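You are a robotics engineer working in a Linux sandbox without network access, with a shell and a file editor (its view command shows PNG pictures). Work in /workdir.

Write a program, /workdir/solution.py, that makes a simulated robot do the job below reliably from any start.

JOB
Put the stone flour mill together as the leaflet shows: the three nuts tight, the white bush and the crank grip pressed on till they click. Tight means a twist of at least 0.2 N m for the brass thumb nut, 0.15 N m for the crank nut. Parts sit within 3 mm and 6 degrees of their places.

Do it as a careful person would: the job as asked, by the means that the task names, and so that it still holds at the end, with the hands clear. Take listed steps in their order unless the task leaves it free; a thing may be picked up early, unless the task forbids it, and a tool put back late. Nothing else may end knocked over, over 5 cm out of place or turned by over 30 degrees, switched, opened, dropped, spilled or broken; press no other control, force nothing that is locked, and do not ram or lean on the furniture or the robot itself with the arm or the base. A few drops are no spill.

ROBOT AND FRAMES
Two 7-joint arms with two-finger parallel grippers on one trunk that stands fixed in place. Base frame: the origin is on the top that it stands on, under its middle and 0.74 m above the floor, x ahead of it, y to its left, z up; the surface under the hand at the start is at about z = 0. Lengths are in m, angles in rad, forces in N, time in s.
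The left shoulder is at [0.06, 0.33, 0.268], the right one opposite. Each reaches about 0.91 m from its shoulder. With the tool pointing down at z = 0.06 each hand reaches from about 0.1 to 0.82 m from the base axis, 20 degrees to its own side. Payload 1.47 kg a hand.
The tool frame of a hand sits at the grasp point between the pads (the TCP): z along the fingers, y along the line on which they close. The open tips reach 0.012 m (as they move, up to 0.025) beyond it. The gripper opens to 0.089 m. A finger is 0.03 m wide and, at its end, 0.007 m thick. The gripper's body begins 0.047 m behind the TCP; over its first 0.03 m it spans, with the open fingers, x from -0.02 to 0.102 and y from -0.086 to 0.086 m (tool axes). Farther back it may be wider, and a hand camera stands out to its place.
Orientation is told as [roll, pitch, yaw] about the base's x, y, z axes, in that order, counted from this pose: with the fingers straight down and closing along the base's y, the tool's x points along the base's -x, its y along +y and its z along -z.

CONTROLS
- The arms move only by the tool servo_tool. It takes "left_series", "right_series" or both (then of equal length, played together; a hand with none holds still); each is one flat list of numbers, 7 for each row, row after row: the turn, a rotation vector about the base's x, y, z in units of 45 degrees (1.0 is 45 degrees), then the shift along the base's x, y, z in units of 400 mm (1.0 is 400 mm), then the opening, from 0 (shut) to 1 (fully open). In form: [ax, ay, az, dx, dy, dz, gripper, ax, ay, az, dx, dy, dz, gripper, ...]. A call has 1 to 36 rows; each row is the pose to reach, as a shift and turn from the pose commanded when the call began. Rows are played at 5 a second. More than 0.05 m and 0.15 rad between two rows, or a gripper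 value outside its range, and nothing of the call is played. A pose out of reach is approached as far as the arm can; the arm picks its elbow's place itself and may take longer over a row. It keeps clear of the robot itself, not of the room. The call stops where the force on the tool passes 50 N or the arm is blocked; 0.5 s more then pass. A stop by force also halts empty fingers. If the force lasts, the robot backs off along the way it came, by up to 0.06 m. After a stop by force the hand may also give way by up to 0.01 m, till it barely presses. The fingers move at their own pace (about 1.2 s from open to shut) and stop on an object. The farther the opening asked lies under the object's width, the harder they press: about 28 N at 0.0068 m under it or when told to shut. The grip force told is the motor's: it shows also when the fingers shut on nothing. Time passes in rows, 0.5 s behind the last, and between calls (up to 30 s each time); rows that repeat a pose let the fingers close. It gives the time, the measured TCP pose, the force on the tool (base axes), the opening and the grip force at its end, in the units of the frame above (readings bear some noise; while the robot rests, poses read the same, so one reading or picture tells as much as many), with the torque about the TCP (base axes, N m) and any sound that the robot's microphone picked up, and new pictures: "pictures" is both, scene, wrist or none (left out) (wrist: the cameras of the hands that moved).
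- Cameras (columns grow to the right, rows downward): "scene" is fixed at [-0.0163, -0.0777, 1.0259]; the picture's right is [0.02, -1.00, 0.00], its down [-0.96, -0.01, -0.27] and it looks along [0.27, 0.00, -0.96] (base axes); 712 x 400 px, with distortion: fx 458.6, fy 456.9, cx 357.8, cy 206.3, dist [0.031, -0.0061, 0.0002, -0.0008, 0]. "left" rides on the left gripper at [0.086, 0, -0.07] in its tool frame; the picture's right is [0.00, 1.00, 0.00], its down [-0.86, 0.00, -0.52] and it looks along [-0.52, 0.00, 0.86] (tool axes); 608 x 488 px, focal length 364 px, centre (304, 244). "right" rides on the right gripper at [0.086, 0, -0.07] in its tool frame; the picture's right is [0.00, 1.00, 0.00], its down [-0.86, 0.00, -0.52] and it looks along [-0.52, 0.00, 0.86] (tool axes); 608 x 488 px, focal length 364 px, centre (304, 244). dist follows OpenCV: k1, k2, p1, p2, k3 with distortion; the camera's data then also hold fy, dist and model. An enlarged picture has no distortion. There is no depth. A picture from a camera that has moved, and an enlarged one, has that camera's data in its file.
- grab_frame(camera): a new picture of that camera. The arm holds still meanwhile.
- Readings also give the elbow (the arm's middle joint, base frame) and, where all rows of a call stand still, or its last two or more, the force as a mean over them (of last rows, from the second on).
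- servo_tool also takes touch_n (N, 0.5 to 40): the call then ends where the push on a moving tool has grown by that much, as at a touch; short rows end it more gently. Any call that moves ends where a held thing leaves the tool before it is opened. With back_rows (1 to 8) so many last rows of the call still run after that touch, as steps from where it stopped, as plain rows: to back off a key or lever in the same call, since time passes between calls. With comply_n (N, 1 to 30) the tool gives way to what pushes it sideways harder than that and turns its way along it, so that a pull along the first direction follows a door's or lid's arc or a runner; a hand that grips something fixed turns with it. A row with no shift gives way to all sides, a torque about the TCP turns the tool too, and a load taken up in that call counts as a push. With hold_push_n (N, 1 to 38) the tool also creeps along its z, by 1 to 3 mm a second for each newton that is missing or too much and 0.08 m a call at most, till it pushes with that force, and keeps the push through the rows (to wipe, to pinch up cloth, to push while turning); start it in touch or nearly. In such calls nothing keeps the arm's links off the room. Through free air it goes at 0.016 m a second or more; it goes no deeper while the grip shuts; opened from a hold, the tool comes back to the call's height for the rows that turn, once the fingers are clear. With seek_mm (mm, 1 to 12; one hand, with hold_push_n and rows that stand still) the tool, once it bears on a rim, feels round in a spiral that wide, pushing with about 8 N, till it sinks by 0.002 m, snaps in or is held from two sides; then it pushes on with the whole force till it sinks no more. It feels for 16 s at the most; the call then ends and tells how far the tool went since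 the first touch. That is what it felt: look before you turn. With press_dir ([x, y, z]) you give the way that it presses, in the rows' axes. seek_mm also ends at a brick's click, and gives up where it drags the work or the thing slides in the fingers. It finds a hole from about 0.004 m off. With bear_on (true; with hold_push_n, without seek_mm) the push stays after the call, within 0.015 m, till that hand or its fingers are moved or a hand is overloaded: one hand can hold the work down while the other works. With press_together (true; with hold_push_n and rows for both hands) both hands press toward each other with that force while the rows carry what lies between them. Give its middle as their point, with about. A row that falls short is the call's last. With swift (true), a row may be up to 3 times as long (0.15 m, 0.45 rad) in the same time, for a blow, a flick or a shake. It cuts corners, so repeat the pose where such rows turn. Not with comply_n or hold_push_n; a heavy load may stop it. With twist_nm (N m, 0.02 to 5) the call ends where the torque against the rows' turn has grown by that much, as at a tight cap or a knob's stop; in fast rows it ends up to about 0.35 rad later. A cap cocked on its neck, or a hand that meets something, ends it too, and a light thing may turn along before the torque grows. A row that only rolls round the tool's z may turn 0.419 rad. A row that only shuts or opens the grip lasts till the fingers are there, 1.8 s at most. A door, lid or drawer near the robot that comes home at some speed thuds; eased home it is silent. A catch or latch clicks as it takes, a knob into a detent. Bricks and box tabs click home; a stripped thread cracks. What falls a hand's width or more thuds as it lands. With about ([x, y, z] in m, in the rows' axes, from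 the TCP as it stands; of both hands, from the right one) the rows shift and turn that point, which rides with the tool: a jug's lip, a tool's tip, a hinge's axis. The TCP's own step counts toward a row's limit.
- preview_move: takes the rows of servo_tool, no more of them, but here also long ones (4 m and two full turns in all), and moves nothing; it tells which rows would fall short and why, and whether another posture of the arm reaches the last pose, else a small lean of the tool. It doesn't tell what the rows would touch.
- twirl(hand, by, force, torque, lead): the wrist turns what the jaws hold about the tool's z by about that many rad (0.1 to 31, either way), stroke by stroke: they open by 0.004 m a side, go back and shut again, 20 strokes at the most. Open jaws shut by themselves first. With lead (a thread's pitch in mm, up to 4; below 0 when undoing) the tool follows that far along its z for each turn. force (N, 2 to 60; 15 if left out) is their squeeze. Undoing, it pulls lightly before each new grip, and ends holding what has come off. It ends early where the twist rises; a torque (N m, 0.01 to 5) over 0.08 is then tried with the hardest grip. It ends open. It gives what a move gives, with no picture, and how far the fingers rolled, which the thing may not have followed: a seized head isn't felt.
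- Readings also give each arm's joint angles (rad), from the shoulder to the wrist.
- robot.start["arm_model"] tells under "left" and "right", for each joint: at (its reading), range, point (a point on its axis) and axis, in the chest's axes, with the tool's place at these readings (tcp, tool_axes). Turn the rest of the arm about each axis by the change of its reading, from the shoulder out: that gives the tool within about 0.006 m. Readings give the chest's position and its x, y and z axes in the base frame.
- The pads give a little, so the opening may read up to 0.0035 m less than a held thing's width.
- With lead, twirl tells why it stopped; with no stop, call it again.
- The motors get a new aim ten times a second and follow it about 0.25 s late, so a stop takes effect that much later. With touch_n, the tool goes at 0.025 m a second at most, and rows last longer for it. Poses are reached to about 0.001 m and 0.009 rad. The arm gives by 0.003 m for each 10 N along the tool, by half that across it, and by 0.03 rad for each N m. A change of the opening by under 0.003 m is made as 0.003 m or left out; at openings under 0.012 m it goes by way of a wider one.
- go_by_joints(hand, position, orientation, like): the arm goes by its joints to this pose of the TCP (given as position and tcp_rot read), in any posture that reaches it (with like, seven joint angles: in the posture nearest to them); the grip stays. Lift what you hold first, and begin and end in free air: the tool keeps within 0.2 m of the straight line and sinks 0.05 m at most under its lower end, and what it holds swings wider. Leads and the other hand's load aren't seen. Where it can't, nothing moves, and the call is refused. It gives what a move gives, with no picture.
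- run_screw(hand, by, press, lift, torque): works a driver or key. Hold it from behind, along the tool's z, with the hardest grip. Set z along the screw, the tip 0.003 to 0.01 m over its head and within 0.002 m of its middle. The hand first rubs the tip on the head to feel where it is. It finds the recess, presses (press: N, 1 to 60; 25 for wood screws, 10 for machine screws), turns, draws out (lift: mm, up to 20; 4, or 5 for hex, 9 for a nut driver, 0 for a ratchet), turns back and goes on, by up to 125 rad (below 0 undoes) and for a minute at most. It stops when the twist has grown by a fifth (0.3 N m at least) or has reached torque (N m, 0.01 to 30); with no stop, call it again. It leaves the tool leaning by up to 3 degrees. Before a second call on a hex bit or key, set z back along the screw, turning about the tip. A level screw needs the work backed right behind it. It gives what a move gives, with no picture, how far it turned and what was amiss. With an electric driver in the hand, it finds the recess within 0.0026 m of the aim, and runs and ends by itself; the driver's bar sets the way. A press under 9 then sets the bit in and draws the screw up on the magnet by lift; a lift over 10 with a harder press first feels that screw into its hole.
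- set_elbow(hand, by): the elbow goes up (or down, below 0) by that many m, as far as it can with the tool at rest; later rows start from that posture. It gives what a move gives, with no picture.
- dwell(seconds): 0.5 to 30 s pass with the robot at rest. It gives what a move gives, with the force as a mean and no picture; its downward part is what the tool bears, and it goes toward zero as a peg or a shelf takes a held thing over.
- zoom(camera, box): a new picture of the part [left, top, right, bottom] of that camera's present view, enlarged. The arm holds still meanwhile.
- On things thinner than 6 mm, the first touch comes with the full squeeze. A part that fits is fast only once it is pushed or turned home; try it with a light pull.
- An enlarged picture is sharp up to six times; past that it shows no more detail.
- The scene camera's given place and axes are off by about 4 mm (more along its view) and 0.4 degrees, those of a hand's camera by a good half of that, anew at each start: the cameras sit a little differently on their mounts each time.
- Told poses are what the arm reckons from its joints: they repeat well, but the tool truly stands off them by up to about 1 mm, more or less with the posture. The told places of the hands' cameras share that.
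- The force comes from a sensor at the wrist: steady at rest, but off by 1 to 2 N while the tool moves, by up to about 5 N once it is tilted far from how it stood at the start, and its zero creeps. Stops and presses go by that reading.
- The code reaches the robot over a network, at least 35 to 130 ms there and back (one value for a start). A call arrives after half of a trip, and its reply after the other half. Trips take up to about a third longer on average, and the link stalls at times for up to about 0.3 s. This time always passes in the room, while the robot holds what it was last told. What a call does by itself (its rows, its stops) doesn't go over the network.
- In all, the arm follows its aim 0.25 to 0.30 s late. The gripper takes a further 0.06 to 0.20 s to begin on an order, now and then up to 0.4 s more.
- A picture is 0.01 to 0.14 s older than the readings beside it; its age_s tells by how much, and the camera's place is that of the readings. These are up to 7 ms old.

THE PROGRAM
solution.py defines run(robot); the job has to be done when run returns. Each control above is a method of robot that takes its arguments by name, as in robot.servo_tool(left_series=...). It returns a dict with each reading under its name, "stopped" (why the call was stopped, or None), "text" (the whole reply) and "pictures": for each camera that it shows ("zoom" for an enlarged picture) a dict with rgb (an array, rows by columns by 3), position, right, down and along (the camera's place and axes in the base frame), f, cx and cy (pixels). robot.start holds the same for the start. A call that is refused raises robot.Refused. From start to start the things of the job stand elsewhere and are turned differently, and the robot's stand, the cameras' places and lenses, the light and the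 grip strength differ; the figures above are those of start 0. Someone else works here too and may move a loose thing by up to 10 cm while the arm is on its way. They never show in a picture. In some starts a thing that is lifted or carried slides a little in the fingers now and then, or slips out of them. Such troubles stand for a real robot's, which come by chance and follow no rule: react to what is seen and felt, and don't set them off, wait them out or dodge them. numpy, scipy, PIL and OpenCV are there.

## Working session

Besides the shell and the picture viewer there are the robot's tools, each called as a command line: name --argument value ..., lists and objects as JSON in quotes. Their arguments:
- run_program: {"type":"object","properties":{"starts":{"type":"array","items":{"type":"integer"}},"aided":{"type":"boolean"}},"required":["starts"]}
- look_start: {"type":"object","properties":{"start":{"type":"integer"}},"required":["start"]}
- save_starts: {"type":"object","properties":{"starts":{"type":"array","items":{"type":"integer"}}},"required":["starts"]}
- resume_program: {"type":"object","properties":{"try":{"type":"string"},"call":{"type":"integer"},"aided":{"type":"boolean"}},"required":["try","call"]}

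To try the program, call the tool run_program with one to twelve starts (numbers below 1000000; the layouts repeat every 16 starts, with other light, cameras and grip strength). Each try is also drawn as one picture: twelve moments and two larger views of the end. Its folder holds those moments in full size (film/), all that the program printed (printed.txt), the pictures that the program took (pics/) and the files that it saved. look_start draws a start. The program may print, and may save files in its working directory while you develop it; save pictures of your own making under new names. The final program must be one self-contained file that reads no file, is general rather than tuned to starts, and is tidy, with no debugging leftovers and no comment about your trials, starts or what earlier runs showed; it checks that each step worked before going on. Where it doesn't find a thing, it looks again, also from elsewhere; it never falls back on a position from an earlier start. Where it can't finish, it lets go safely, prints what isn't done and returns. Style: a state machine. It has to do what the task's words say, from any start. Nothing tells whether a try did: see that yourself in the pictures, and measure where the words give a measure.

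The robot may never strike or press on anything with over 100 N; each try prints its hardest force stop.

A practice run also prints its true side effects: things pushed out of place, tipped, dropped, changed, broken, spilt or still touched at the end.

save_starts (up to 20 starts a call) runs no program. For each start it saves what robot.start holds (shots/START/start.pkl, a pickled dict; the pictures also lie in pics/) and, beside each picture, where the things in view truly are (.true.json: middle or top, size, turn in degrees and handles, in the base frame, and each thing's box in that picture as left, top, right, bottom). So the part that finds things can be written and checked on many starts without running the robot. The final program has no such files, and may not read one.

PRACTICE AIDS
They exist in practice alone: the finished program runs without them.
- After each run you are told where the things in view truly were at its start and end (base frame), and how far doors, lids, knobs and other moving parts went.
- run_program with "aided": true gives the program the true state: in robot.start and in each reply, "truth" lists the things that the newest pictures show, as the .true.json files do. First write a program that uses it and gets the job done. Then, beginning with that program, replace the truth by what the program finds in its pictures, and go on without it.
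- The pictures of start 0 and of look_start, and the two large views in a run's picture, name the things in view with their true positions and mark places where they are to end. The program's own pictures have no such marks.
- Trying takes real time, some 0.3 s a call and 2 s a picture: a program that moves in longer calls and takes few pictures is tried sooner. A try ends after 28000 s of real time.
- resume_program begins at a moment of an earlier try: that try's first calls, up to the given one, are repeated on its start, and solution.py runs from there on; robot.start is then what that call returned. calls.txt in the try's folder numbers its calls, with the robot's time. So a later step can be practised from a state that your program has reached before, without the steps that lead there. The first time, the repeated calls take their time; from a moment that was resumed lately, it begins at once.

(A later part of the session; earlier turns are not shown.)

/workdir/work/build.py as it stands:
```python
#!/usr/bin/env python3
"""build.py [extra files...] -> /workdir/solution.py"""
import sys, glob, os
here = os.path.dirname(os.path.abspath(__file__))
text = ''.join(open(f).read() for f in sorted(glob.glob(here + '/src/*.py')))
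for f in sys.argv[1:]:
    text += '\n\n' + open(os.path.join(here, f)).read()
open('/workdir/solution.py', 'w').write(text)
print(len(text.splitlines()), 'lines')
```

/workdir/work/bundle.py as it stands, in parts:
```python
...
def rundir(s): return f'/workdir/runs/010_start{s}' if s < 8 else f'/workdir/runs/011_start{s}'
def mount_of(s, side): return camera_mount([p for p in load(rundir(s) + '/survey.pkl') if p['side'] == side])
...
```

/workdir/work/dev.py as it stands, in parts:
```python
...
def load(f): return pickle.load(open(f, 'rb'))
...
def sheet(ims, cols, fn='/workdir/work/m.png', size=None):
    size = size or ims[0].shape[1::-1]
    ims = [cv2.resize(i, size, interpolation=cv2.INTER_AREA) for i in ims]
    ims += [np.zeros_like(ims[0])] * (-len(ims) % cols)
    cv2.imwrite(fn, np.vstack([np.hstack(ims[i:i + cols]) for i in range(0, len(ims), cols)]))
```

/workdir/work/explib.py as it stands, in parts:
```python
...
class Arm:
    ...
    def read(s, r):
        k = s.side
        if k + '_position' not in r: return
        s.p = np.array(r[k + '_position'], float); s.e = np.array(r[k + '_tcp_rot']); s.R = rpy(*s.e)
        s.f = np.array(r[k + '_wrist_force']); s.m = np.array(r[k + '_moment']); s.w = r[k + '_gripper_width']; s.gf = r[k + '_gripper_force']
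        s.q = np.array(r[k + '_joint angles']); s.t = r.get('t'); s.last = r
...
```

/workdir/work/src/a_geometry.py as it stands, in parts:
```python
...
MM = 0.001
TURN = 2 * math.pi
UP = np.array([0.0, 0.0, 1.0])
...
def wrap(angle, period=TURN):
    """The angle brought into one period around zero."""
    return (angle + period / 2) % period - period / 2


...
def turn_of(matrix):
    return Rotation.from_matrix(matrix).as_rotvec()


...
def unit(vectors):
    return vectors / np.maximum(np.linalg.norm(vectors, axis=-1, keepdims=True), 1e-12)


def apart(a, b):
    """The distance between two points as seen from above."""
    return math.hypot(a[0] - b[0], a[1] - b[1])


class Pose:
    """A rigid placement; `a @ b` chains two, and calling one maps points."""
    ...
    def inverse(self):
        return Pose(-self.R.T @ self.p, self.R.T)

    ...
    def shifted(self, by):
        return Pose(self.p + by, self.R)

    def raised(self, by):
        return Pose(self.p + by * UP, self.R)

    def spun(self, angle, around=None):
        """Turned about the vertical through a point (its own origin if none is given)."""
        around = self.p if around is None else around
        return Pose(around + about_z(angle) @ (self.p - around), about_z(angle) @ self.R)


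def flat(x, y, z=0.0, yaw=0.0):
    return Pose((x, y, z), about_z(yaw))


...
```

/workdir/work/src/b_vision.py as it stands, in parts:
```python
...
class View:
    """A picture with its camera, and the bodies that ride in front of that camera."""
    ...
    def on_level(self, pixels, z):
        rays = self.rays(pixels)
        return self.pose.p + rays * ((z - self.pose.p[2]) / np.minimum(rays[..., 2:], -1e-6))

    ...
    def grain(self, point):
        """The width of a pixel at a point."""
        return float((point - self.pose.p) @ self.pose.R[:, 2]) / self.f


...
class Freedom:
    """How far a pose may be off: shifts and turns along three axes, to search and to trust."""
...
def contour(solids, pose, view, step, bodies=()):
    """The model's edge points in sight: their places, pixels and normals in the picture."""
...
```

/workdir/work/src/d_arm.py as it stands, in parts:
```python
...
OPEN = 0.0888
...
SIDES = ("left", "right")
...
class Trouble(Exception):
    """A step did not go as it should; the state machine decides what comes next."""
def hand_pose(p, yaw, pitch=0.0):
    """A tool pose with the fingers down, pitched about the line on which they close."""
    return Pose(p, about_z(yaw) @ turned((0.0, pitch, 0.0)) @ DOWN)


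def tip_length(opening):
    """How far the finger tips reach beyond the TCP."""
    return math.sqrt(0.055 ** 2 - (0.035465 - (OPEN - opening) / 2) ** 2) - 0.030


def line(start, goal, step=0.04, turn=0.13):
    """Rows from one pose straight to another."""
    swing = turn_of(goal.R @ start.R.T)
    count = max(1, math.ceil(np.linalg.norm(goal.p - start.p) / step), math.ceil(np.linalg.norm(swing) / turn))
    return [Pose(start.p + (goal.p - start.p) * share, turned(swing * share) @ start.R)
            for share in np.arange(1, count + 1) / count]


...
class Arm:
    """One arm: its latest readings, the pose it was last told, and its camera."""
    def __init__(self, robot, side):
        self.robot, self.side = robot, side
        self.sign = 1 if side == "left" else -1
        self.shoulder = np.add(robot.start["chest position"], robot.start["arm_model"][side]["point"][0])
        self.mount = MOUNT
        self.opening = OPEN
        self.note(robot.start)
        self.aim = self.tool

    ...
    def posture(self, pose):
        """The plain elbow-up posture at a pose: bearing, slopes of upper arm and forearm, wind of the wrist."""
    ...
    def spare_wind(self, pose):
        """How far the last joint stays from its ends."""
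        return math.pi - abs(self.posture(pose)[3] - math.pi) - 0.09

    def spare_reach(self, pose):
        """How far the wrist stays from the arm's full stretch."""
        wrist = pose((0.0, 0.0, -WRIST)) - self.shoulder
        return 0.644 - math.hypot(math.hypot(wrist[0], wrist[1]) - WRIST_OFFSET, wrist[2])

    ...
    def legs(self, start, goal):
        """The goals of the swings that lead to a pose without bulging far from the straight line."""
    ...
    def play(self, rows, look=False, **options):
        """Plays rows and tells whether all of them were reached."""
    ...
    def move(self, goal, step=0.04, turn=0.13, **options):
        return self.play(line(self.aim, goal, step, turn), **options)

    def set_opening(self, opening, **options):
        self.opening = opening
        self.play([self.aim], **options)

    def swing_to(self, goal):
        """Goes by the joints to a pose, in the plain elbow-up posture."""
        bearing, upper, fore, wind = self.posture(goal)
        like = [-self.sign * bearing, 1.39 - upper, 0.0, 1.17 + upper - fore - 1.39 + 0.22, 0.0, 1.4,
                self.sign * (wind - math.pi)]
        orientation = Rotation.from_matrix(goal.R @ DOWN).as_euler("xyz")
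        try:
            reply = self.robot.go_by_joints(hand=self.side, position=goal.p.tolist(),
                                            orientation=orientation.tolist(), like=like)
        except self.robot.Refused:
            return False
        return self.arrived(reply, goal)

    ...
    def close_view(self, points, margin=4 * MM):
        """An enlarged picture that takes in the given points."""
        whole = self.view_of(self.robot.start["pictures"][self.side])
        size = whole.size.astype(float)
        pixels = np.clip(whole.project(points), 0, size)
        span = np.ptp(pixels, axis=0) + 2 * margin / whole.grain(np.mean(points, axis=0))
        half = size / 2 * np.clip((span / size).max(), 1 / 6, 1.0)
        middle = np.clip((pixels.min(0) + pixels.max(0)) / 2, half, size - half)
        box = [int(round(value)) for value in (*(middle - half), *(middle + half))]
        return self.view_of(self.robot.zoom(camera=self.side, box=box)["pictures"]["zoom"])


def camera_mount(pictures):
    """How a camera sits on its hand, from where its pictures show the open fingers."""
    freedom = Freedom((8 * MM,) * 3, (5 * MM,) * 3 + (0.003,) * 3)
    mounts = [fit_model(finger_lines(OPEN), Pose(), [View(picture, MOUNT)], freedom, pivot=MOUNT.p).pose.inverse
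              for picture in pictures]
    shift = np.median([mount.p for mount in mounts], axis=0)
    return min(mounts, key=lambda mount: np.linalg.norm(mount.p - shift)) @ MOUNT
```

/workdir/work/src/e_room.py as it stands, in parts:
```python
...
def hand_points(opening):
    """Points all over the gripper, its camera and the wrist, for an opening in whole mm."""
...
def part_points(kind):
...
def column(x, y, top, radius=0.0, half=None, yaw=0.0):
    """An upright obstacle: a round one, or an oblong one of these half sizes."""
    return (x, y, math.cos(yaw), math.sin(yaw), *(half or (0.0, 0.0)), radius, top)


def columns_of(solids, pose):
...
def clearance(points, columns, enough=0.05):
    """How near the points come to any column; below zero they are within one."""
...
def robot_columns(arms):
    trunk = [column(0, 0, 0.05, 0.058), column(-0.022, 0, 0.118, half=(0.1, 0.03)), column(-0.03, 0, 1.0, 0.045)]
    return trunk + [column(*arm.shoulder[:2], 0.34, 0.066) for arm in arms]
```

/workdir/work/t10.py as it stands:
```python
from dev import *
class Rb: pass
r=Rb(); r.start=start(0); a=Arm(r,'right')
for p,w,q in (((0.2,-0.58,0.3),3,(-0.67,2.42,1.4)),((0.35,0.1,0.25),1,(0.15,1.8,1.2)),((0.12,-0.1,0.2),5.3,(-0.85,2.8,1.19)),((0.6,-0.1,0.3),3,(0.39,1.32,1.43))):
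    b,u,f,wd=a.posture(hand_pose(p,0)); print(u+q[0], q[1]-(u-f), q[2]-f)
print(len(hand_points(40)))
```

View /workdir/start0/pics/000_scene.png

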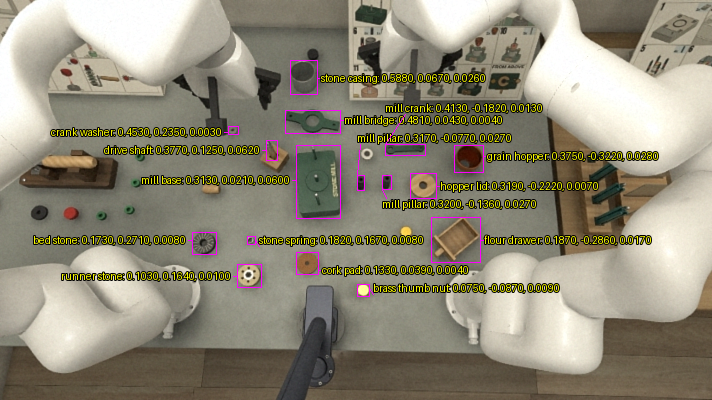

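View /workdir/work/leaf_a.png

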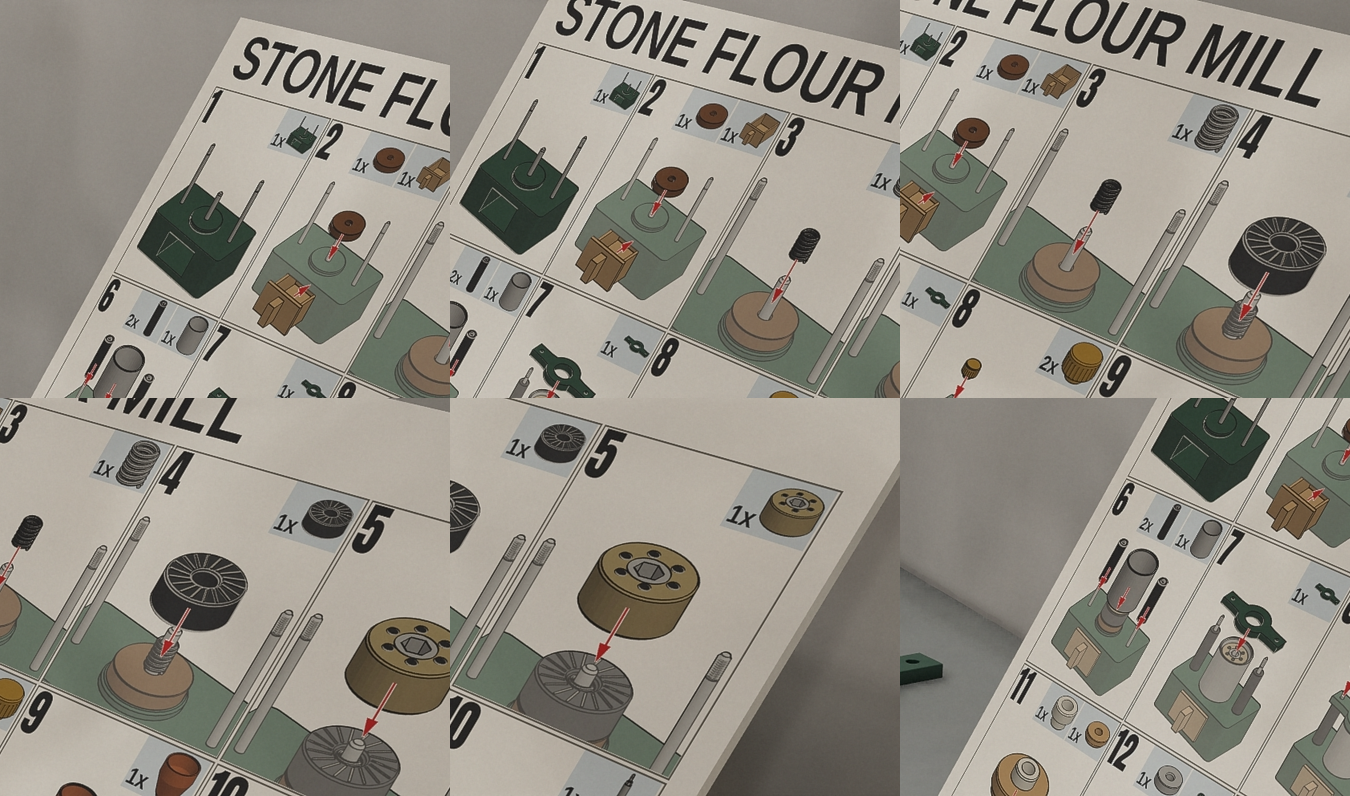

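View /workdir/work/leaf_c.png

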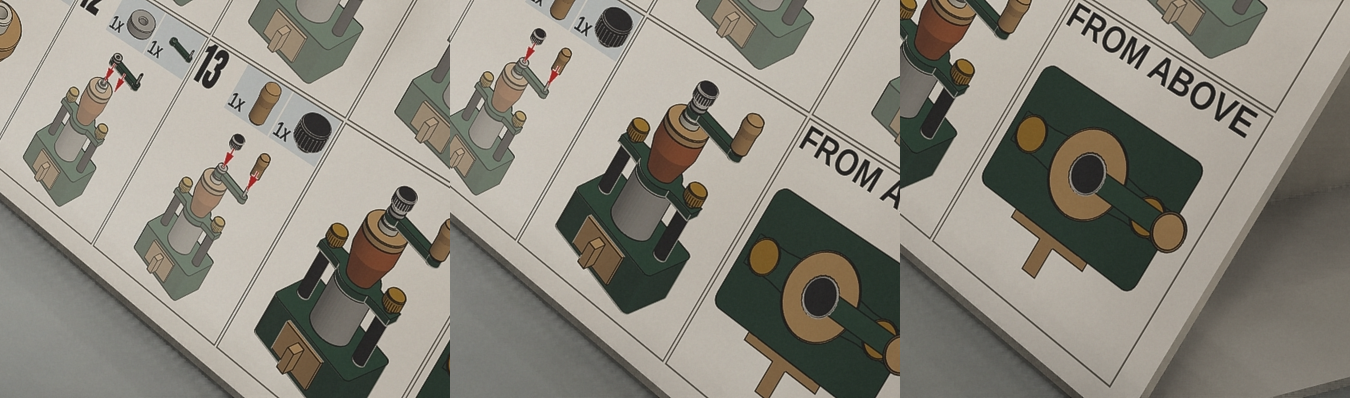

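```bash
cd /workdir/work; cat exp8.py; cat exp6.py | head -80; cat bundle.py | head -60
```

```text
np.set_printoptions(precision=2, suppress=True, linewidth=170)
def swivel(a):
    w = a.tool((0, 0, -0.247)) - a.shoulder
    e = np.array(a.reply[a.side + '_elbow']) - a.shoulder
    n = unit(np.cross(w, UP)); return e @ n
def say(a, tag):
    print(tag, a.reply['t'], a.tool.p, round(a.wind(a.tool), 2), 'q', a.joints, 'el', np.array(a.reply[a.side + '_elbow']), 'sw %.2f' % swivel(a), a.reply['stopped'] or '', [l for l in a.reply['text'].split('\n') if 'short' in l])
def run(robot):
    L, R = arms = [Arm(robot, side) for side in SIDES]
    say(L, 'L'); say(R, 'R')
    R.move(R.aim.raised(-0.07)); say(R, 'down')
    R.note(robot.set_elbow(hand='right', by=0.3)); say(R, 'elbow')
    print(R.reply['text'][:300])
    R.move(R.aim.raised(-0.07)); say(R, 'down')
    def P(x, y, z, w): return hand_pose((x, y, z), R.bearing((x, y)) + w)
    pts = [P(0.2, -0.58, 0.3, 3), P(0.35, 0.1, 0.25, 1.0), P(0.12, -0.1, 0.2, 5.3), P(0.6, -0.1, 0.3, 3), P(0.2, 0.25, 0.25, 2)]
    for p in pts:
        R.play(R.crossing(R.aim, p, R.present_wind())); say(R, 'servo')
        R.note(robot.set_elbow(hand='right', by=0.3)); say(R, '   elbow')
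    for p in pts:
        R.straighten(p); say(R, 'joints')
    print(R.reply['text'][:300])
import pickle
np.set_printoptions(precision=3, suppress=True, linewidth=170)
def shot(arm, pic=None):
    return dict(pic or arm.picture(), side=arm.side, tool=(arm.tool.p, arm.tool.R), w=arm.width)
def run(robot):
    L, R = arms = [Arm(robot, side) for side in SIDES]
    out = [shot(a) for a in arms] + [dict(robot.start['pictures']['scene'], side='scene')]
    play_together({a: line(a.aim, hand_pose((min(a.aim.p[0], 0.42), a.aim.p[1], 0.36), a.aim.yaw)) for a in arms})
    stops = [(0.24, 0.0), (0.45, 0.10), (0.24, 0.22), (0.45, 0.34), (0.32, 0.48)]
    def station(a, x, y): return hand_pose((x, a.sign * (y + 0.10), 0.33), a.sign * math.pi / 2, 0.35)
    plan = {L: [station(L, x, y) for x, y in stops], R: [station(R, x, y + 0.08) for x, y in stops[::-1]]}
    for a in (R, L):
        a.straighten(plan[a][0])
    out += [shot(a) for a in arms]
    for i in range(1, 5):
        ok = play_together({a: a.crossing(a.aim, plan[a][i], a.present_wind()) for a in arms}, look=True)
        if not ok: print(L.reply["text"])
        out += [shot(a) for a in arms]
    pickle.dump(out, open('survey.pkl', 'wb'))
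from dev import *
from scipy.spatial import cKDTree
def rundir(s): return f'/workdir/runs/010_start{s}' if s < 8 else f'/workdir/runs/011_start{s}'
def mount_of(s, side): return camera_mount([p for p in load(rundir(s) + '/survey.pkl') if p['side'] == side])
def group(s, name):
    pics = [p for p in load(rundir(s) + '/multi.pkl') if p['name'] == name]
    side = pics[0]['side']
    first = [p for p in load(rundir(s) + '/survey.pkl') if p['side'] == side][0]
    t = pics[0]['truth']
    return dict(s=s, pics=pics, corr=mount_of(s, side), first=first, pose=flat(*t['centre'][:2], t['foot_top_z'][0], math.radians(t['yaw'])), truth=t)
def views_of(g): return [View(p, Pose(*p['tool']) @ g['corr'], [(fingers(p['w']), Pose(*p['tool']))]) for p in g['pics']]
def bundle(make, q0, groups, reach=(1.2, .8, .6, .4, .3, .3), cam=(2, 4), prior=1.0, z=1.0, yaw=False, tilt=3, step=0.0006, extra=lambda g: ()):
    q0 = np.array(q0, float); q = q0.copy(); nq = len(q)
    for g in groups:
        g.setdefault('E', [Edges(p['rgb'], 1.2) for p in g['pics']]); g['acc'] = np.zeros(12)
    for rc in reach:
        S = make(*q); Sk = [make(*(q + 0.1 * np.eye(nq)[k])) for k in range(nq)]
        N = nq + 12 * len(groups); A = np.zeros((N, N)); b = np.zeros(N); ss = sw = 0
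        lam = np.zeros(N); acc = np.zeros(N); lam[:nq] = 1 / prior ** 2; acc[:nq] = q - q0
        for gi, g in enumerate(groups):
            pose = g['pose']; o = nq + 12 * gi
            lam[o:o + 12] = 1 / np.array([10, 10, z, tilt, tilt, 50 if yaw else 1e-3] + [cam[0]] * 3 + [cam[1]] * 3) ** 2; acc[o:o + 12] = g['acc']
            for v, e in zip(views_of(g), g['E']):
                P, uv, n = contour(S, pose, v, step, extra(g)); gr = v.grain(pose.p)
                if len(P) < 10: continue
                off, c = nearest_edges(e, uv, n, max(rc * MM / gr, 1.5))
                J = np.zeros((len(P), N))
                dirs = [*np.eye(3), *(np.cross(a, P - pose.p) for a in np.eye(3)), *(-v.pose.R.T), *(-np.cross(a, P - v.pose.p) for a in v.pose.R.T)]
                J[:, o:o + 12] = np.einsum('nk,nkj->nj', n, flow(v, P, dirs)) * MM
                eye = pose.inverse(v.pose.p)
                for k in range(nq):
                    D = pose(np.vstack([p[0] for s in Sk[k] for p in s.edges(eye, 0.00015)])); j = cKDTree(D).query(P)[1]
                    J[:, k] = np.einsum('nk,nk->n', n, v.project(D[j]) - uv) / 0.1
                J *= gr / MM; m = off * gr / MM; w = c / (1 + (2.5 * m / rc) ** 2) / 0.4 ** 2
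                A += J.T @ (J * w[:, None]); b += J.T @ (w * m); ss += (w * m * m).sum(); sw += w.sum()
        st = np.linalg.solve(A + np.diag(lam), b - lam * acc); q = q + st[:nq]
        for gi, g in enumerate(groups):
            d = st[nq + 12 * gi:][:12]; g['acc'] += d
            g['pose'] = Pose(g['pose'].p + d[:3] * MM, turned(d[3:6] * MM) @ g['pose'].R)
            g['corr'] = g['corr'] @ Pose(d[6:9] * MM, turned(d[9:] * MM))
    return q, math.sqrt(ss / sw)
def seed(make, q0, g, yaw=False):
    g['pose'] = fit_model(make(*q0), g['pose'], views_of(g), Freedom((.003, .003, 0), (.003, .003, 0, 0, 0, .05 if yaw else 0))).pose
```

```bash
cd /workdir/work; python3 - <<'E'
import re
s=open('src/d_arm.py').read()
s=s.replace("""        like = [-self.sign * bearing, 1.39 - upper, 0.0, 1.17 + upper - fore - 1.39 + 0.22, 0.0, 1.4,
                self.sign * (wind - math.pi)]""","""        like = [-self.sign * bearing, 1.392 - upper, 0.0, 0.404 + upper - fore, 0.0, 1.35 + fore,
                self.sign * (wind - math.pi)]""")
open('src/d_arm.py','w').write(s)
E
git add -A >/dev/null 2>&1; git -c user.name=me -c user.email=me@x commit -qm "first modules" ; python3 - <<'E'
from dev import *
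c=load('/workdir/runs/005_start0/closeups.pkl')
print(type(c), len(c))
for p in (c if isinstance(c,list) else c.items()):
    print({k:(v if k in('name','side','at') else '') for k,v in p.items()} if isinstance(p,dict) else p[0])
E
cat exp5.py | head -50; cat ortho.py
```

```text
<class 'dict'> 36
('grip', 0.543)
('grip', 0.0)
('bed', 0.543)
('bed', 0.0)
('spring', 0.543)
('spring', 0.0)
('runner', 0.543)
('runner', 0.0)
('cork', 0.543)
('cork', 0.0)
('washer', 0.543)
('washer', 0.0)
('bridge', 0.543)
('bridge', 0.0)
('base', 0.543)
('base', 0.0)
('shaft', 0.543)
('shaft', 0.0)
('casing', 0.543)
('casing', 0.0)
('cnut', 0.543)
('cnut', 0.0)
('crank', 0.543)
('crank', 0.0)
('bush', 0.543)
('bush', 0.0)
('pillar', 0.543)
('pillar', 0.0)
('hopper', 0.543)
('hopper', 0.0)
('lid', 0.543)
('lid', 0.0)
('drawer', 0.543)
('drawer', 0.0)
('nut', 0.543)
('nut', 0.0)
def both(robot, arms, goals, **kw):
    n = 1
    for A, (p, yaw, pitch) in zip(arms, goals):
        n = max(n, math.ceil(np.linalg.norm(np.array(p) - A.p) / 0.045), math.ceil(math.hypot(yaw - A.e[2], pitch - A.e[1]) / 0.14))
    series = {}
    for A, (p, yaw, pitch) in zip(arms, goals):
        series[A.side + '_series'] = A.rows([(A.p + (np.array(p) - A.p) * i / n, rpy(0, A.e[1] + (pitch - A.e[1]) * i / n, A.e[2] + (yaw - A.e[2]) * i / n), 1.0) for i in range(1, n + 1)])
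    r = robot.servo_tool(**series, **kw)
    for A in arms: A.read(r)
    return r
def run(robot):
    L, R = Arm(robot, 'left'), Arm(robot, 'right')
    out = [dict(p, side=k, w=FULL) for k, p in robot.start['pictures'].items()]
    truth = {}
    both(robot, (L, R), [((L.p[0], L.p[1], 0.33), 0.3, 0), ((R.p[0], R.p[1], 0.33), -0.3, 0)], pictures='none')
    ys = [0.0, 0.14, 0.28, 0.42, 0.56]
    for yl, yr in zip(ys, ys[::-1]):
        r = both(robot, (L, R), [((0.37, yl + 0.08, 0.32), 1.57, 0.35), ((0.37, -yr - 0.14, 0.32), -1.57, 0.35)], pictures='wrist')
        for k in ('left', 'right'): out.append(dict(r['pictures'][k], side=k, w=FULL))
        if r['stopped']: print(r['stopped'])
    pickle.dump(out, open('survey.pkl', 'wb'))
import numpy as np, cv2
def proj(pic,P):
    d=np.asarray(P,float)-pic['position']; z=d@pic['along']
    x=d@pic['right']/z; y=d@pic['down']/z
    if 'dist' in pic and pic['dist'] is not None:
        k1,k2,p1,p2,k3=pic['dist']; r2=x*x+y*y; g=1+k1*r2+k2*r2*r2+k3*r2**3
        x,y=x*g+2*p1*x*y+p2*(r2+2*x*x), y*g+p1*(r2+2*y*y)+2*p2*x*y
    return np.stack([pic['cx']+pic['f']*x,pic['cy']+pic.get('fy',pic['f'])*y],-1)
def ortho(pic,o,a,b,ra,rb,s,grid=10,gain=1.0):
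    """plane o + u*a + v*b, ranges in mm, s px per mm; v up"""
    u=np.arange(ra[0],ra[1],1/s); v=np.arange(rb[1],rb[0],-1/s)
    U,V=np.meshgrid(u,v)
    P=np.array(o)+U[...,None]*np.array(a)/1000+V[...,None]*np.array(b)/1000
    q=(proj(pic,P)-0.5).astype(np.float32)
    im=cv2.remap(pic['rgb'][:,:,::-1].copy(),q[...,0],q[...,1],cv2.INTER_CUBIC)
    im=np.clip(im*gain,0,255).astype(np.uint8)
    ov=im.copy()
    for g in range(int(np.ceil(ra[0]/grid))*grid,int(ra[1]),grid):
        x=int(round((g-ra[0])*s)); cv2.line(ov,(x,0),(x,im.shape[0]),(255,255,0),1)
    for g in range(int(np.ceil(rb[0]/grid))*grid,int(rb[1]),grid):
        y=int(round((rb[1]-g)*s)); cv2.line(ov,(0,y),(im.shape[1],y),(255,255,0),1)
    im=cv2.addWeighted(im,0.7,ov,0.3,0)
    for g in range(int(np.ceil(ra[0]/grid))*grid,int(ra[1]),grid):
        cv2.putText(im,str(g),(int((g-ra[0])*s)+1,10),0,0.33,(0,0,255),1)
    for g in range(int(np.ceil(rb[0]/grid))*grid,int(rb[1]),grid):
        cv2.putText(im,str(g),(0,int((rb[1]-g)*s)-1),0,0.33,(0,0,255),1)
    return imbash: git: command not found
```

```bash
cd /workdir/work; mkdir -p old; mv t?.py t10.py exp[1-578].py dims*.py fing.py c?.png scenes?.png s1.png old/ 2>/dev/null; python3 - <<'E'
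from dev import *
from bundle import *
c=load('/workdir/runs/005_start0/closeups.pkl')
print(type(c[('grip',0.543)]), c[('grip',0.543)].keys() if hasattr(c[('grip',0.543)],'keys') else len(c[('grip',0.543)]))
sv=load(rundir(0)+'/survey.pkl')
ims=[p['rgb'][:,:,::-1].copy() for p in sv if p['side']!='scene']
sheet(ims,4,size=(456,366))
E
```

```text
<class 'dict'> dict_keys(['position', 'right', 'down', 'along', 'f', 'cx', 'cy', 'age_s', 'rgb'])
```

View /workdir/work/m.png

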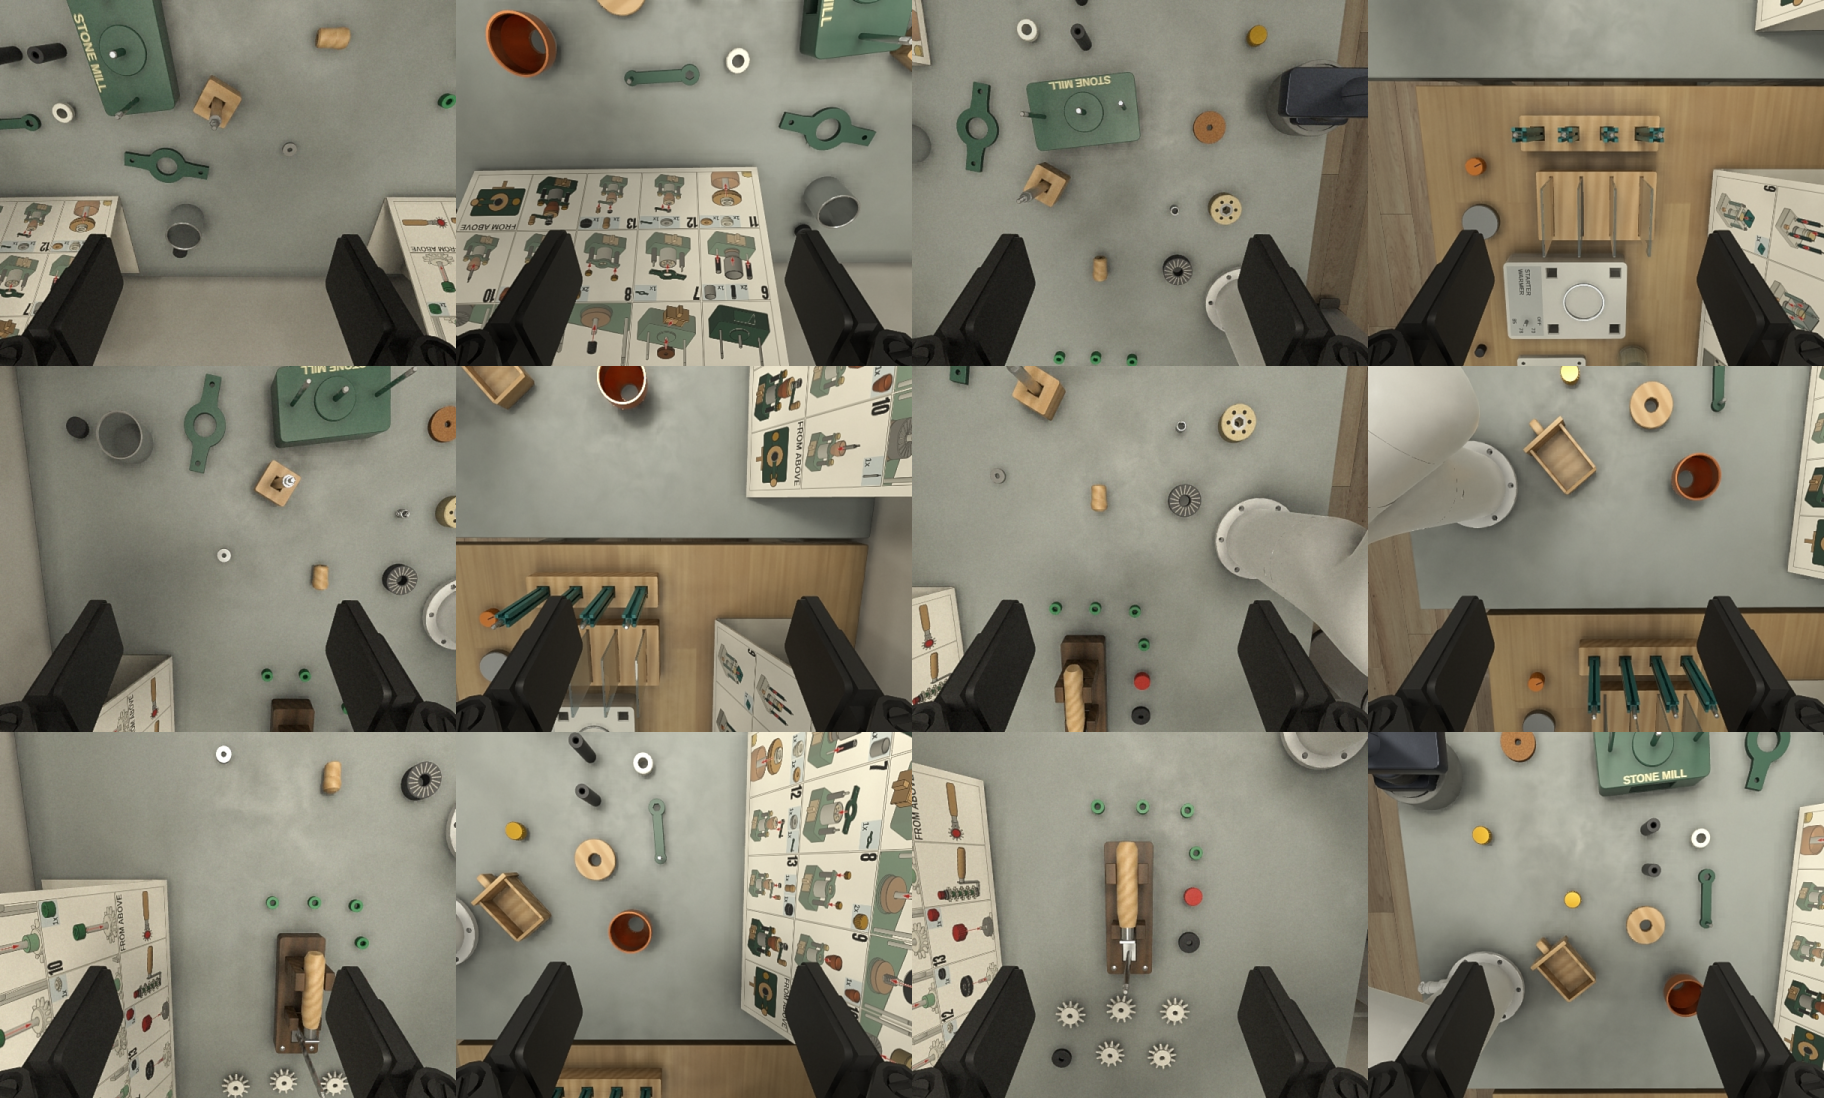

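```bash
cd /workdir/work; python3 - <<'E'
from dev import *
from bundle import *
sv=[p for p in load(rundir(0)+'/survey.pkl') if p['side']!='scene']
M={s:mount_of(0,s) for s in SIDES}
def V(i): return View(sv[i], Pose(*sv[i]['tool'])@M[sv[i]['side']])
k=608/456
print('grip',V(6).on_level([(1099-912)*k,(497-366)*k],0.012), V(6).on_level([[(1098-912)*k,(486-366)*k],[(1099-912)*k,(510-366)*k]],0.012))
print('foot',V(1).on_level([[(474-456)*k,171*k],[(757-456)*k,168*k]],0.0))
print('foot2',V(8).on_level([[(167)*k,(880-732)*k],[(170)*k,(1090-732)*k]],0.0))
E
cat > src/f_room.py <<'E'


@dataclass(eq=False)
class Thing:
    """A part on the table or, with its step, on the mill."""
    kind: Kind
    pose: Pose
    step: Step = None


class Room:
    """What is known to stand within the arms' reach."""

    def __init__(self, arms):
        self.fixed = robot_columns(arms)
        self.things = []

    @property
    def base(self):
        return next(thing for thing in self.things if thing.kind is BASE)

    @property
    def mill(self):
        return [thing for thing in self.things if thing.step or thing.kind is BASE]

    def fitted(self, kind):
        return next(thing for thing in self.mill if thing.kind is kind)

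    def move_mill(self, pose):
        change = pose @ self.base.pose.inverse
        for thing in self.mill:
            thing.pose = change @ thing.pose

    def add_board(self, a, b):
        """A leaflet that leans back from its foot line, as a flight of columns."""
        middle, way = (a + b) / 2, unit(b - a)
        back = np.cross(way, UP) * np.sign(np.cross(way, UP) @ middle)
        for depth in np.arange(0.005, 0.16, 0.01):
            self.fixed.append(column(*(middle + depth * back)[:2], min((depth + 0.005) * 1.82, 0.27),
                                     half=(apart(a, b) / 2, 0.005), yaw=math.atan2(way[1], way[0])))

    def columns(self, *without):
        return np.array(self.fixed + [c for thing in self.things if thing not in without
                                      for c in columns_of(thing.kind.solids, thing.pose)])

    def bodies(self, around, *without):
        return [(thing.kind.solids, thing.pose) for thing in self.things
                if thing not in without and apart(thing.pose.p, around) < 0.2]
E
cat > exp9.py <<'E'
# physics experiments
def grasp_of(kind, angle):
    return hand_pose((kind.hold[0] * MM, kind.hold[1] * MM, kind.tips * MM + tip_length(kind.width * MM)), angle)

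def wide(kind):
    return min(kind.width * MM + 0.016, OPEN)

def ease(arm, tool, opening, columns):
    high = tool.raised(0.09)
    wind = (arm.spare_wind(tool) - 0.3) / 0.6
    reach = min(arm.spare_reach(tool), arm.spare_reach(high)) / 0.04
    near = (apart(tool.p, arm.shoulder) - 0.17) / 0.08
    gap = clearance(tool(hand_points(round(opening / MM))), columns) / 0.012
    return min(wind, reach, near, gap, 1.0) + 0.05 * min(wind, 3) + 0.05 * min(gap, 3)

class Job:
    def __init__(self, robot):
        self.robot = robot
        self.arms = [Arm(robot, side) for side in SIDES]
        self.room = Room(self.arms)
        self.todo = []

    def plan(self, thing, goal, arms=None):
        kind, columns = thing.kind, self.room.columns(thing)
        angles = kind.sides or np.arange(24) * TURN / 24
        period = kind.period or TURN / 24
        best = None
        for arm in arms or self.arms:
            cache = {}
            def worth(tool):
                key = tuple(np.round([*tool.p, math.cos(tool.yaw), math.sin(tool.yaw)], 3))
                if key not in cache:
                    cache[key] = ease(arm, tool, wide(kind), columns)
                return cache[key]
            for angle in angles:
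                grasp = grasp_of(kind, angle)
                pick = worth(thing.pose @ grasp)
                for spin in np.arange(0, TURN - 0.01, period):
                    end = goal.spun(spin)
                    place = worth(end @ grasp)
                    swing = abs(arm.posture(thing.pose @ grasp)[3] - arm.posture(end @ grasp)[3])
                    score = min(pick, place) + 0.3 * (pick + place) - 0.02 * swing - 0.1 * apart(thing.pose.p, arm.shoulder)
                    if best is None or score > best[0]:
                        best = (score, arm, grasp, end, pick, place)
        print('plan', kind.name, best[1].side, 'pick %.2f place %.2f' % best[4:], 'yaws', (thing.pose @ best[2]).yaw, (best[3] @ best[2]).yaw)
        return best[1:4]

    def travel(self, arm, goal, held=None, in_hand=None):
        points = hand_points(round(arm.width / MM))
        if held:
            points = np.vstack([points, in_hand(part_points(held.kind))])
        columns = self.room.columns(held)
        for height in np.arange(0.1, 0.4, 0.015):
            start, end = (pose.raised(max(0, height - pose.p[2])) for pose in (arm.aim, goal))
            stops = [start, *arm.legs(start, end)]
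            if all(clearance(pose(points), columns) > 0.025 for a, b in zip(stops, stops[1:]) for pose in arm.swing(a, b)):
                break
        if start.p[2] > arm.aim.p[2] + MM:
            arm.move(start)
        for stop in stops[1:]:
            if not arm.swing_to(stop):
                raise Trouble('swing')
        if end.p[2] > goal.p[2] + MM:
            arm.move(goal)

    def use(self, arm):
        for other in self.arms:
            park = hand_pose((0.25, other.sign * 0.55, 0.33), other.sign * 0.87 + math.pi)
            if other is not arm and apart(other.tool.p, park.p) > 0.02:
                self.travel(other, park)

    def locate(self, arm, thing, search=0.008):
        kind = thing.kind
        turns = ((0.0, 0.0, 0.0),)
        if kind.period:
            turns = [(0, 0, a) for a in np.radians([-6, -3, 0, 3, 6])]
        view = arm.close_view(thing.pose(kind.corners), search + 2 * MM)
        fit = fit_model(kind.solids, thing.pose, [view], Freedom((search, search, 0), (.005, .005, .0003, 0, 0, 0.1 if kind.period else 0), turns),
                        self.room.bodies(thing.pose.p, thing))
        print('  locate', kind.name, (fit.pose.p - thing.pose.p) / MM, 'dyaw %.2f' % math.degrees(wrap(fit.pose.yaw - thing.pose.yaw)), 'share %.2f' % fit.share)
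        thing.pose = fit.pose

    def pick(self, arm, thing, grasp):
        kind = thing.kind
        self.use(arm)
        tool = thing.pose @ grasp
        self.travel(arm, tool.raised(max(0.03, thing.pose.p[2] + kind.height + 0.06 - tool.p[2])))
        self.locate(arm, thing)
        tool = thing.pose @ grasp
        arm.set_opening(wide(kind))
        ok = arm.play(line(arm.aim, tool.raised(0.025)) + line(tool.raised(0.025), tool, 0.005), touch_n=8)
        self.locate(arm, thing, 0.002)
        in_hand = arm.tool.inverse @ thing.pose
        arm.set_opening(0.0)
        print('  picked', kind.name, ok, 'width %.1f' % (arm.width / MM), 'off', (in_hand.p - grasp.inverse.p) / MM, 'F', arm.force, arm.reply['%s_gripper_force' % arm.side])
        hold = in_hand(np.array([*kind.hold, 0]) * MM)
        in_hand = in_hand.shifted((0, -hold[1], 0))
        arm.play(line(arm.aim, arm.aim.raised(0.035), 0.012))
        print('  lifted F', arm.force, 'M', arm.moment)
        return in_hand

    def in_hand(self, arm, thing, in_hand):
        kind = thing.kind
        pose = arm.tool @ in_hand
        view = arm.close_view(pose(kind.corners), 4 * MM)
        turn = 0.05 if kind.period else 0
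        fit = fit_model(kind.solids, pose, [view], Freedom((.002, 0, 0), (.002, .0005, .0003, 0.003, 0.02, turn), axes=arm.tool.R))
        now = arm.tool.inverse @ fit.pose
        print('  in hand', kind.name, (now.p - in_hand.p) / MM, 'turn', turn_of(now.R @ in_hand.R.T), 'share %.2f' % fit.share)
        return now

    def find_mill(self, arm, extra=()):
        base = self.room.base
        view = arm.close_view(base.pose(BASE.corners), 4 * MM)
        fit = fit_model(BASE.solids, base.pose, [view], Freedom((.005, .005, 0), (.005, .005, .0003, 0, 0, .05)),
                        [*self.room.bodies(base.pose.p, base), *extra])
        print('  base', (fit.pose.p - base.pose.p) / MM, 'dyaw %.2f' % math.degrees(wrap(fit.pose.yaw - base.pose.yaw)), 'share %.2f' % fit.share)
        self.room.move_mill(fit.pose)

    def lower(self, arm, start, marks, force=6):
        """marks: (depth below start, step) pairs"""
        rows, at = line(arm.aim, start, 0.005), start
        for depth, step in marks:
            nxt = start.raised(-depth)
            if nxt.p[2] < at.p[2] - 1e-5:
                rows += line(at, nxt, step); at = nxt
        return arm.play(rows, touch_n=force)

    def say(self, arm, tag, in_hand):
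        part = self.room.base.pose.inverse @ arm.tool @ in_hand
        extra = [l for l in arm.reply['text'].split('\n') if not l.startswith(('left', 'right', 't:', 'chest'))]
        print('  ', tag, 'at', part.p / MM, 'F', arm.force, 'M', arm.moment, 'w %.1f' % (arm.width / MM), extra)

    def let_go(self, arm, thing, in_hand):
        thing.pose = arm.tool @ in_hand
        thing.pose = flat(*thing.pose.p, thing.pose.yaw)
        arm.set_opening(min(thing.kind.width * MM + 0.012, OPEN))
        arm.move(arm.aim.raised(max(0.03, thing.pose.p[2] + thing.kind.height + 0.05 - arm.aim.p[2])), 0.02)

    def relocate(self, thing, goal):
        arm, grasp, end = self.plan(thing, goal)
        in_hand = self.pick(arm, thing, grasp)
        self.travel(arm, end.raised(0.04) @ in_hand.inverse, thing, in_hand)
        ok = self.lower(arm, end.raised(0.006) @ in_hand.inverse, [(0.009, MM)])
        self.say(arm, 'set down', in_hand)
        self.let_go(arm, thing, in_hand)
        thing.pose.p[2] = 0

    def bring(self, step):
        thing = min((t for t in self.room.things if t.kind is step.kind and not t.step), key=lambda t: apart(t.pose.p, self.room.base.pose(step.seat.p)))
        kind, room = thing.kind, self.room
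        arm, grasp, end = self.plan(thing, room.base.pose @ step.seat)
        seat = room.base.pose.inverse @ end
        in_hand = self.pick(arm, thing, grasp)
        top = max(t.pose.p[2] + t.kind.height for t in room.mill)
        goal = end @ in_hand.inverse
        back = max(0, kind.width * MM / 2 + 0.012 - (top + 0.012 - step.entry * MM) * 0.75)
        hover = goal.raised(top + 0.012 - end.p[2]).shifted(-back * goal.R[:, 0])
        if step.way == 'slide':
            hover = goal.shifted(room.base.pose.R @ (0, -0.095, 0.01))
        self.travel(arm, hover, thing, in_hand)
        in_hand = self.in_hand(arm, thing, in_hand)
        thing.pose = arm.tool @ in_hand
        self.find_mill(arm)
        end = room.base.pose @ seat
        if step.over is not BASE:
            mate = room.fitted(step.over)
            view = arm.close_view(mate.pose(mate.kind.corners)[mate.kind.corners[:, 2] > 0.002], 0.012)
            fit = fit_model(mate.kind.solids, mate.pose, [view], Freedom((.003, .003, 0), (.003, .003, .0003, 0, 0, .05 if mate.kind.period else 0)), room.bodies(mate.pose.p, mate))
            print('  mate', mate.kind.name, (room.base.pose.inverse @ fit.pose).p / MM, 'dyaw %.2f' % math.degrees(wrap(fit.pose.yaw - mate.pose.yaw)), 'share %.2f' % fit.share)
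            if step.over in (SHAFT, CRANK):
                change = fit.pose @ mate.pose.inverse
                end = (change @ end).raised(end.p[2] - (change @ end).p[2])
                mate.pose = fit.pose
        if step.way != 'slide':
            arm.move(end.raised(top + 0.012 - end.p[2]) @ in_hand.inverse, 0.02)
        return arm, thing, in_hand, end

    def insert(self, step, arm, in_hand, end):
        over = step.entry * MM + 0.003 - end.p[2]
        start = end.raised(over) @ in_hand.inverse
        ok = self.lower(arm, start, [(min(0.007, over + 0.003), MM), (over - 0.004, 0.005), (over + 0.004, MM)])
        self.say(arm, 'insert %s (seat %s)' % (step.kind.name, step.at), in_hand)

    def fit(self, step):
        arm, thing, in_hand, end = self.bring(step)
        if step.way == 'slide':
            out = self.room.base.pose.R @ (0, -1, 0)
            tool = end @ in_hand.inverse
            arm.move(tool.shifted(0.083 * out), 0.01)
            a, b, c = (tool.shifted(d * out) for d in (0.07, 0.004, -0.003))
            arm.play(line(arm.aim, a, 0.0015) + line(a, b, 0.005) + line(b, c, 0.001), touch_n=6)
            self.say(arm, 'slide', in_hand)
        else:
            self.insert(step, arm, in_hand, end)
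        snap(arm.close_view((arm.tool @ in_hand)(thing.kind.corners), 0.02), 'seated')
        self.let_go(arm, thing, in_hand)
        thing.step = step
        snap(arm.close_view(thing.pose(thing.kind.corners), 0.02), 'released')

def seed(job):
    import json
    names = {'mill base': BASE, 'flour drawer': DRAWER, 'cork pad': CORK, 'bed stone': BED, 'stone spring': SPRING, 'runner stone': RUNNER, 'stone casing': CASING,
             'mill pillar': PILLAR, 'mill bridge': BRIDGE, 'grain hopper': HOPPER, 'hopper lid': LID, 'drive shaft': SHAFT, 'mill crank': CRANK, 'crank washer': WASHER, 'brass thumb nut': NUT}
    d = json.load(open('/workdir/shots/0/pics/000_scene.true.json'))
    for t in (d if isinstance(d, list) else d['things']):
        kind = names[t['name']]
        pose = flat(*t['centre'][:2], t['foot_top_z'][0] if kind is SHAFT else 0, math.radians(t['yaw']))
        pose = pose.shifted(-pose.R @ ((kind.low + kind.high) / 2 * (1, 1, 0)))
        job.room.things.append(Thing(kind, pose))
    job.room.things += [Thing(BUSH, flat(0.3956, -0.0909)), Thing(NUT, flat(0.2072, -0.1832)), Thing(CRANK_NUT, flat(0.6658, 0.046))]
    job.room.fixed += [column(0.377, 0.125, 0.03, 0.03), column(0.30, 0.26, 0.025, 0.022), column(0.33, 0.6, 0.08, half=(0.07, 0.17)), column(0.3, -0.7, 0.15, half=(0.3, 0.17)), column(0.8, 0, 1, half=(0.03, 1))]
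    job.room.add_board(np.array([0.545, -0.41, 0]), np.array([0.545, -0.005, 0]))
    job.room.add_board(np.array([0.545, 0.39, 0]), np.array([0.545, 0.8, 0]))
    import pickle
    sv = pickle.load(open('/workdir/runs/010_start0/survey.pkl', 'rb'))
    for arm in job.arms:
        arm.mount = camera_mount([p for p in sv if p['side'] == arm.side])
        arm.lens = job.robot.start['pictures'][arm.side]
E
sed -i 's/whole = self.view_of(self.robot.start\["pictures"\]\[self.side\])/whole = self.view_of(self.lens)/; s/^        self.mount = MOUNT$/        self.mount, self.lens = MOUNT, robot.start["pictures"][side]/' src/d_arm.py
cat > devlog.py <<'E'
# ---- development harness: overlays, call counting, checkpoints
import os, glob, pickle, time, sys
np.set_printoptions(precision=2, suppress=True, linewidth=200)
os.makedirs('fits', exist_ok=True); os.makedirs('states', exist_ok=True)
_dev = dict(n=0, calls=0, t=0.0, key=None)
def snap(view, tag, solids=None, pose=None, bodies=(), guess=None):
    im = view.rgb[:, :, ::-1].copy()
    if solids is not None:
        step = max(0.7e-3, 4 * view.grain(pose.p))
        for u, v in contour(solids, pose, view, step, bodies)[1]:
            im[int(round(v)), int(round(u))] = im[int(round(v)), int(round(u)) - 1] = (0, 0, 255)
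    _dev['n'] += 1
    name = '%03d_%s' % (_dev['n'], tag.replace(' ', '_'))
    cv2.putText(im, name, (4, 18), 0, 0.6, (0, 255, 255), 2)
    cv2.imwrite('fits/%s.jpg' % name, im, [cv2.IMWRITE_JPEG_QUALITY, 93])
_fit_model = fit_model
def fit_model(solids, pose, views, freedom, bodies=(), pivot=None):
    fit = _fit_model(solids, pose, views, freedom, bodies, pivot)
    kinds = [k for k in globals().values() if isinstance(k, Kind) and any(s in k.solids for s in solids)]
    if kinds and _dev.get('snaps', True):
        snap(views[0], kinds[0].name, solids, fit.pose, bodies)
    return fit
class Counted:
    def __init__(self, robot):
        self._robot, self.start, self.Refused = robot, robot.start, robot.Refused
    def __getattr__(self, name):
        def call(**kw):
            _dev['calls'] += 1
            reply = getattr(self._robot, name)(**kw)
            if 't' in reply and 'left_position' in reply:
                _dev['t'], _dev['key'] = reply['t'], _key(reply)
            return reply
        return call
def _key(reply):
    return '%.2f_%.3f' % (reply['t'], sum(reply['left_joint angles']) + 2 * sum(reply['right_joint angles']))
class _Saver(pickle.Pickler):
    def persistent_id(self, obj):
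        if isinstance(obj, Counted): return 'robot'
        if isinstance(obj, Step) and obj in LEAFLET: return 'step:%d' % LEAFLET.index(obj)
        if isinstance(obj, Kind) or (isinstance(obj, type) and obj.__module__ == Pose.__module__):
            for name, value in globals().items():
                if value is obj: return 'global:' + name
class _Loader(pickle.Unpickler):
    def persistent_load(self, key):
        if key == 'robot': return self.robot
        return LEAFLET[int(key[5:])] if key.startswith('step:') else globals()[key[7:]]
def checkpoint(job, tag=''):
    if _dev['key']:
        with open('states/%s.pkl' % _dev['key'], 'wb') as f: _Saver(f).dump((job, _dev['calls'], _dev['n']))
        print('[call %d t %.0f] %s' % (_dev['calls'], _dev['t'], tag))
def restored(robot):
    if robot.start.get('t', 0) > 0:
        path = sorted(glob.glob('/workdir/runs/*/states/%s.pkl' % _key(robot.start)))[-1]
        with open(path, 'rb') as f:
            loader = _Loader(f); loader.robot = robot
            job, _dev['calls'], _dev['n'] = loader.load()
        print('restored', path)
        return job
E
cat > run9.py <<'E'
def run(robot):
    robot = Counted(robot)
    job = restored(robot)
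    if job is None:
        job = Job(robot); seed(job)
        for arm in job.arms:
            arm.move(arm.aim.raised(0.36 - arm.aim.p[2]))
    def loose(kind): return [t for t in job.room.things if t.kind is kind and not t.step]
    job.fit(LEAFLET[0]); checkpoint(job, 'cork')
    job.fit(LEAFLET[2]); checkpoint(job, 'spring')
    job.fit(LEAFLET[3]); checkpoint(job, 'bed')
    job.fit(LEAFLET[4]); checkpoint(job, 'runner')
E
python3 build.py devlog.py exp9.py run9.py
```

```text
grip [0.301 0.265 0.012] [[0.302 0.249 0.012]
 [0.302 0.285 0.012]]
foot [[ 0.549 -0.472  0.   ]
 [ 0.544 -0.044  0.   ]]
foot2 [[0.541 0.41  0.   ]
 [0.552 0.789 0.   ]]
1193 lines
```

```bash
cd /workdir/work; sed -i 's/add_board(np.array(\[0.545, -0.41, 0\]), np.array(\[0.545, -0.005, 0\]))/add_board(np.array([0.545, -0.47, 0]), np.array([0.545, -0.04, 0]))/' exp9.py; python3 build.py devlog.py exp9.py run9.py; cat > ls.py <<'E'
#!/usr/bin/env python3
"""ls.py RUN first last [cols] -> sheet of fit overlays"""
import sys, glob
from dev import *
run = sorted(glob.glob('/workdir/runs/%s*' % sys.argv[1]))[-1]
files = sorted(glob.glob(run + '/fits/*.jpg'))
sel = []
for a in sys.argv[2].split(','):
    if a[0].isdigit():
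        lo, hi = (a.split('-') * 2)[:2]
        sel += [f for f in files if int(lo) <= int(os.path.basename(f)[:3]) <= int(hi)]
    else:
        sel += [f for f in files if a in os.path.basename(f)]
cols = int(sys.argv[3]) if len(sys.argv) > 3 else 4
w = int(sys.argv[4]) if len(sys.argv) > 4 else 456
sheet([cv2.imread(f) for f in sel], cols, size=(w, w * 488 // 608))
print(len(sel), 'of', len(files))
E
```

```text
1193 lines
```

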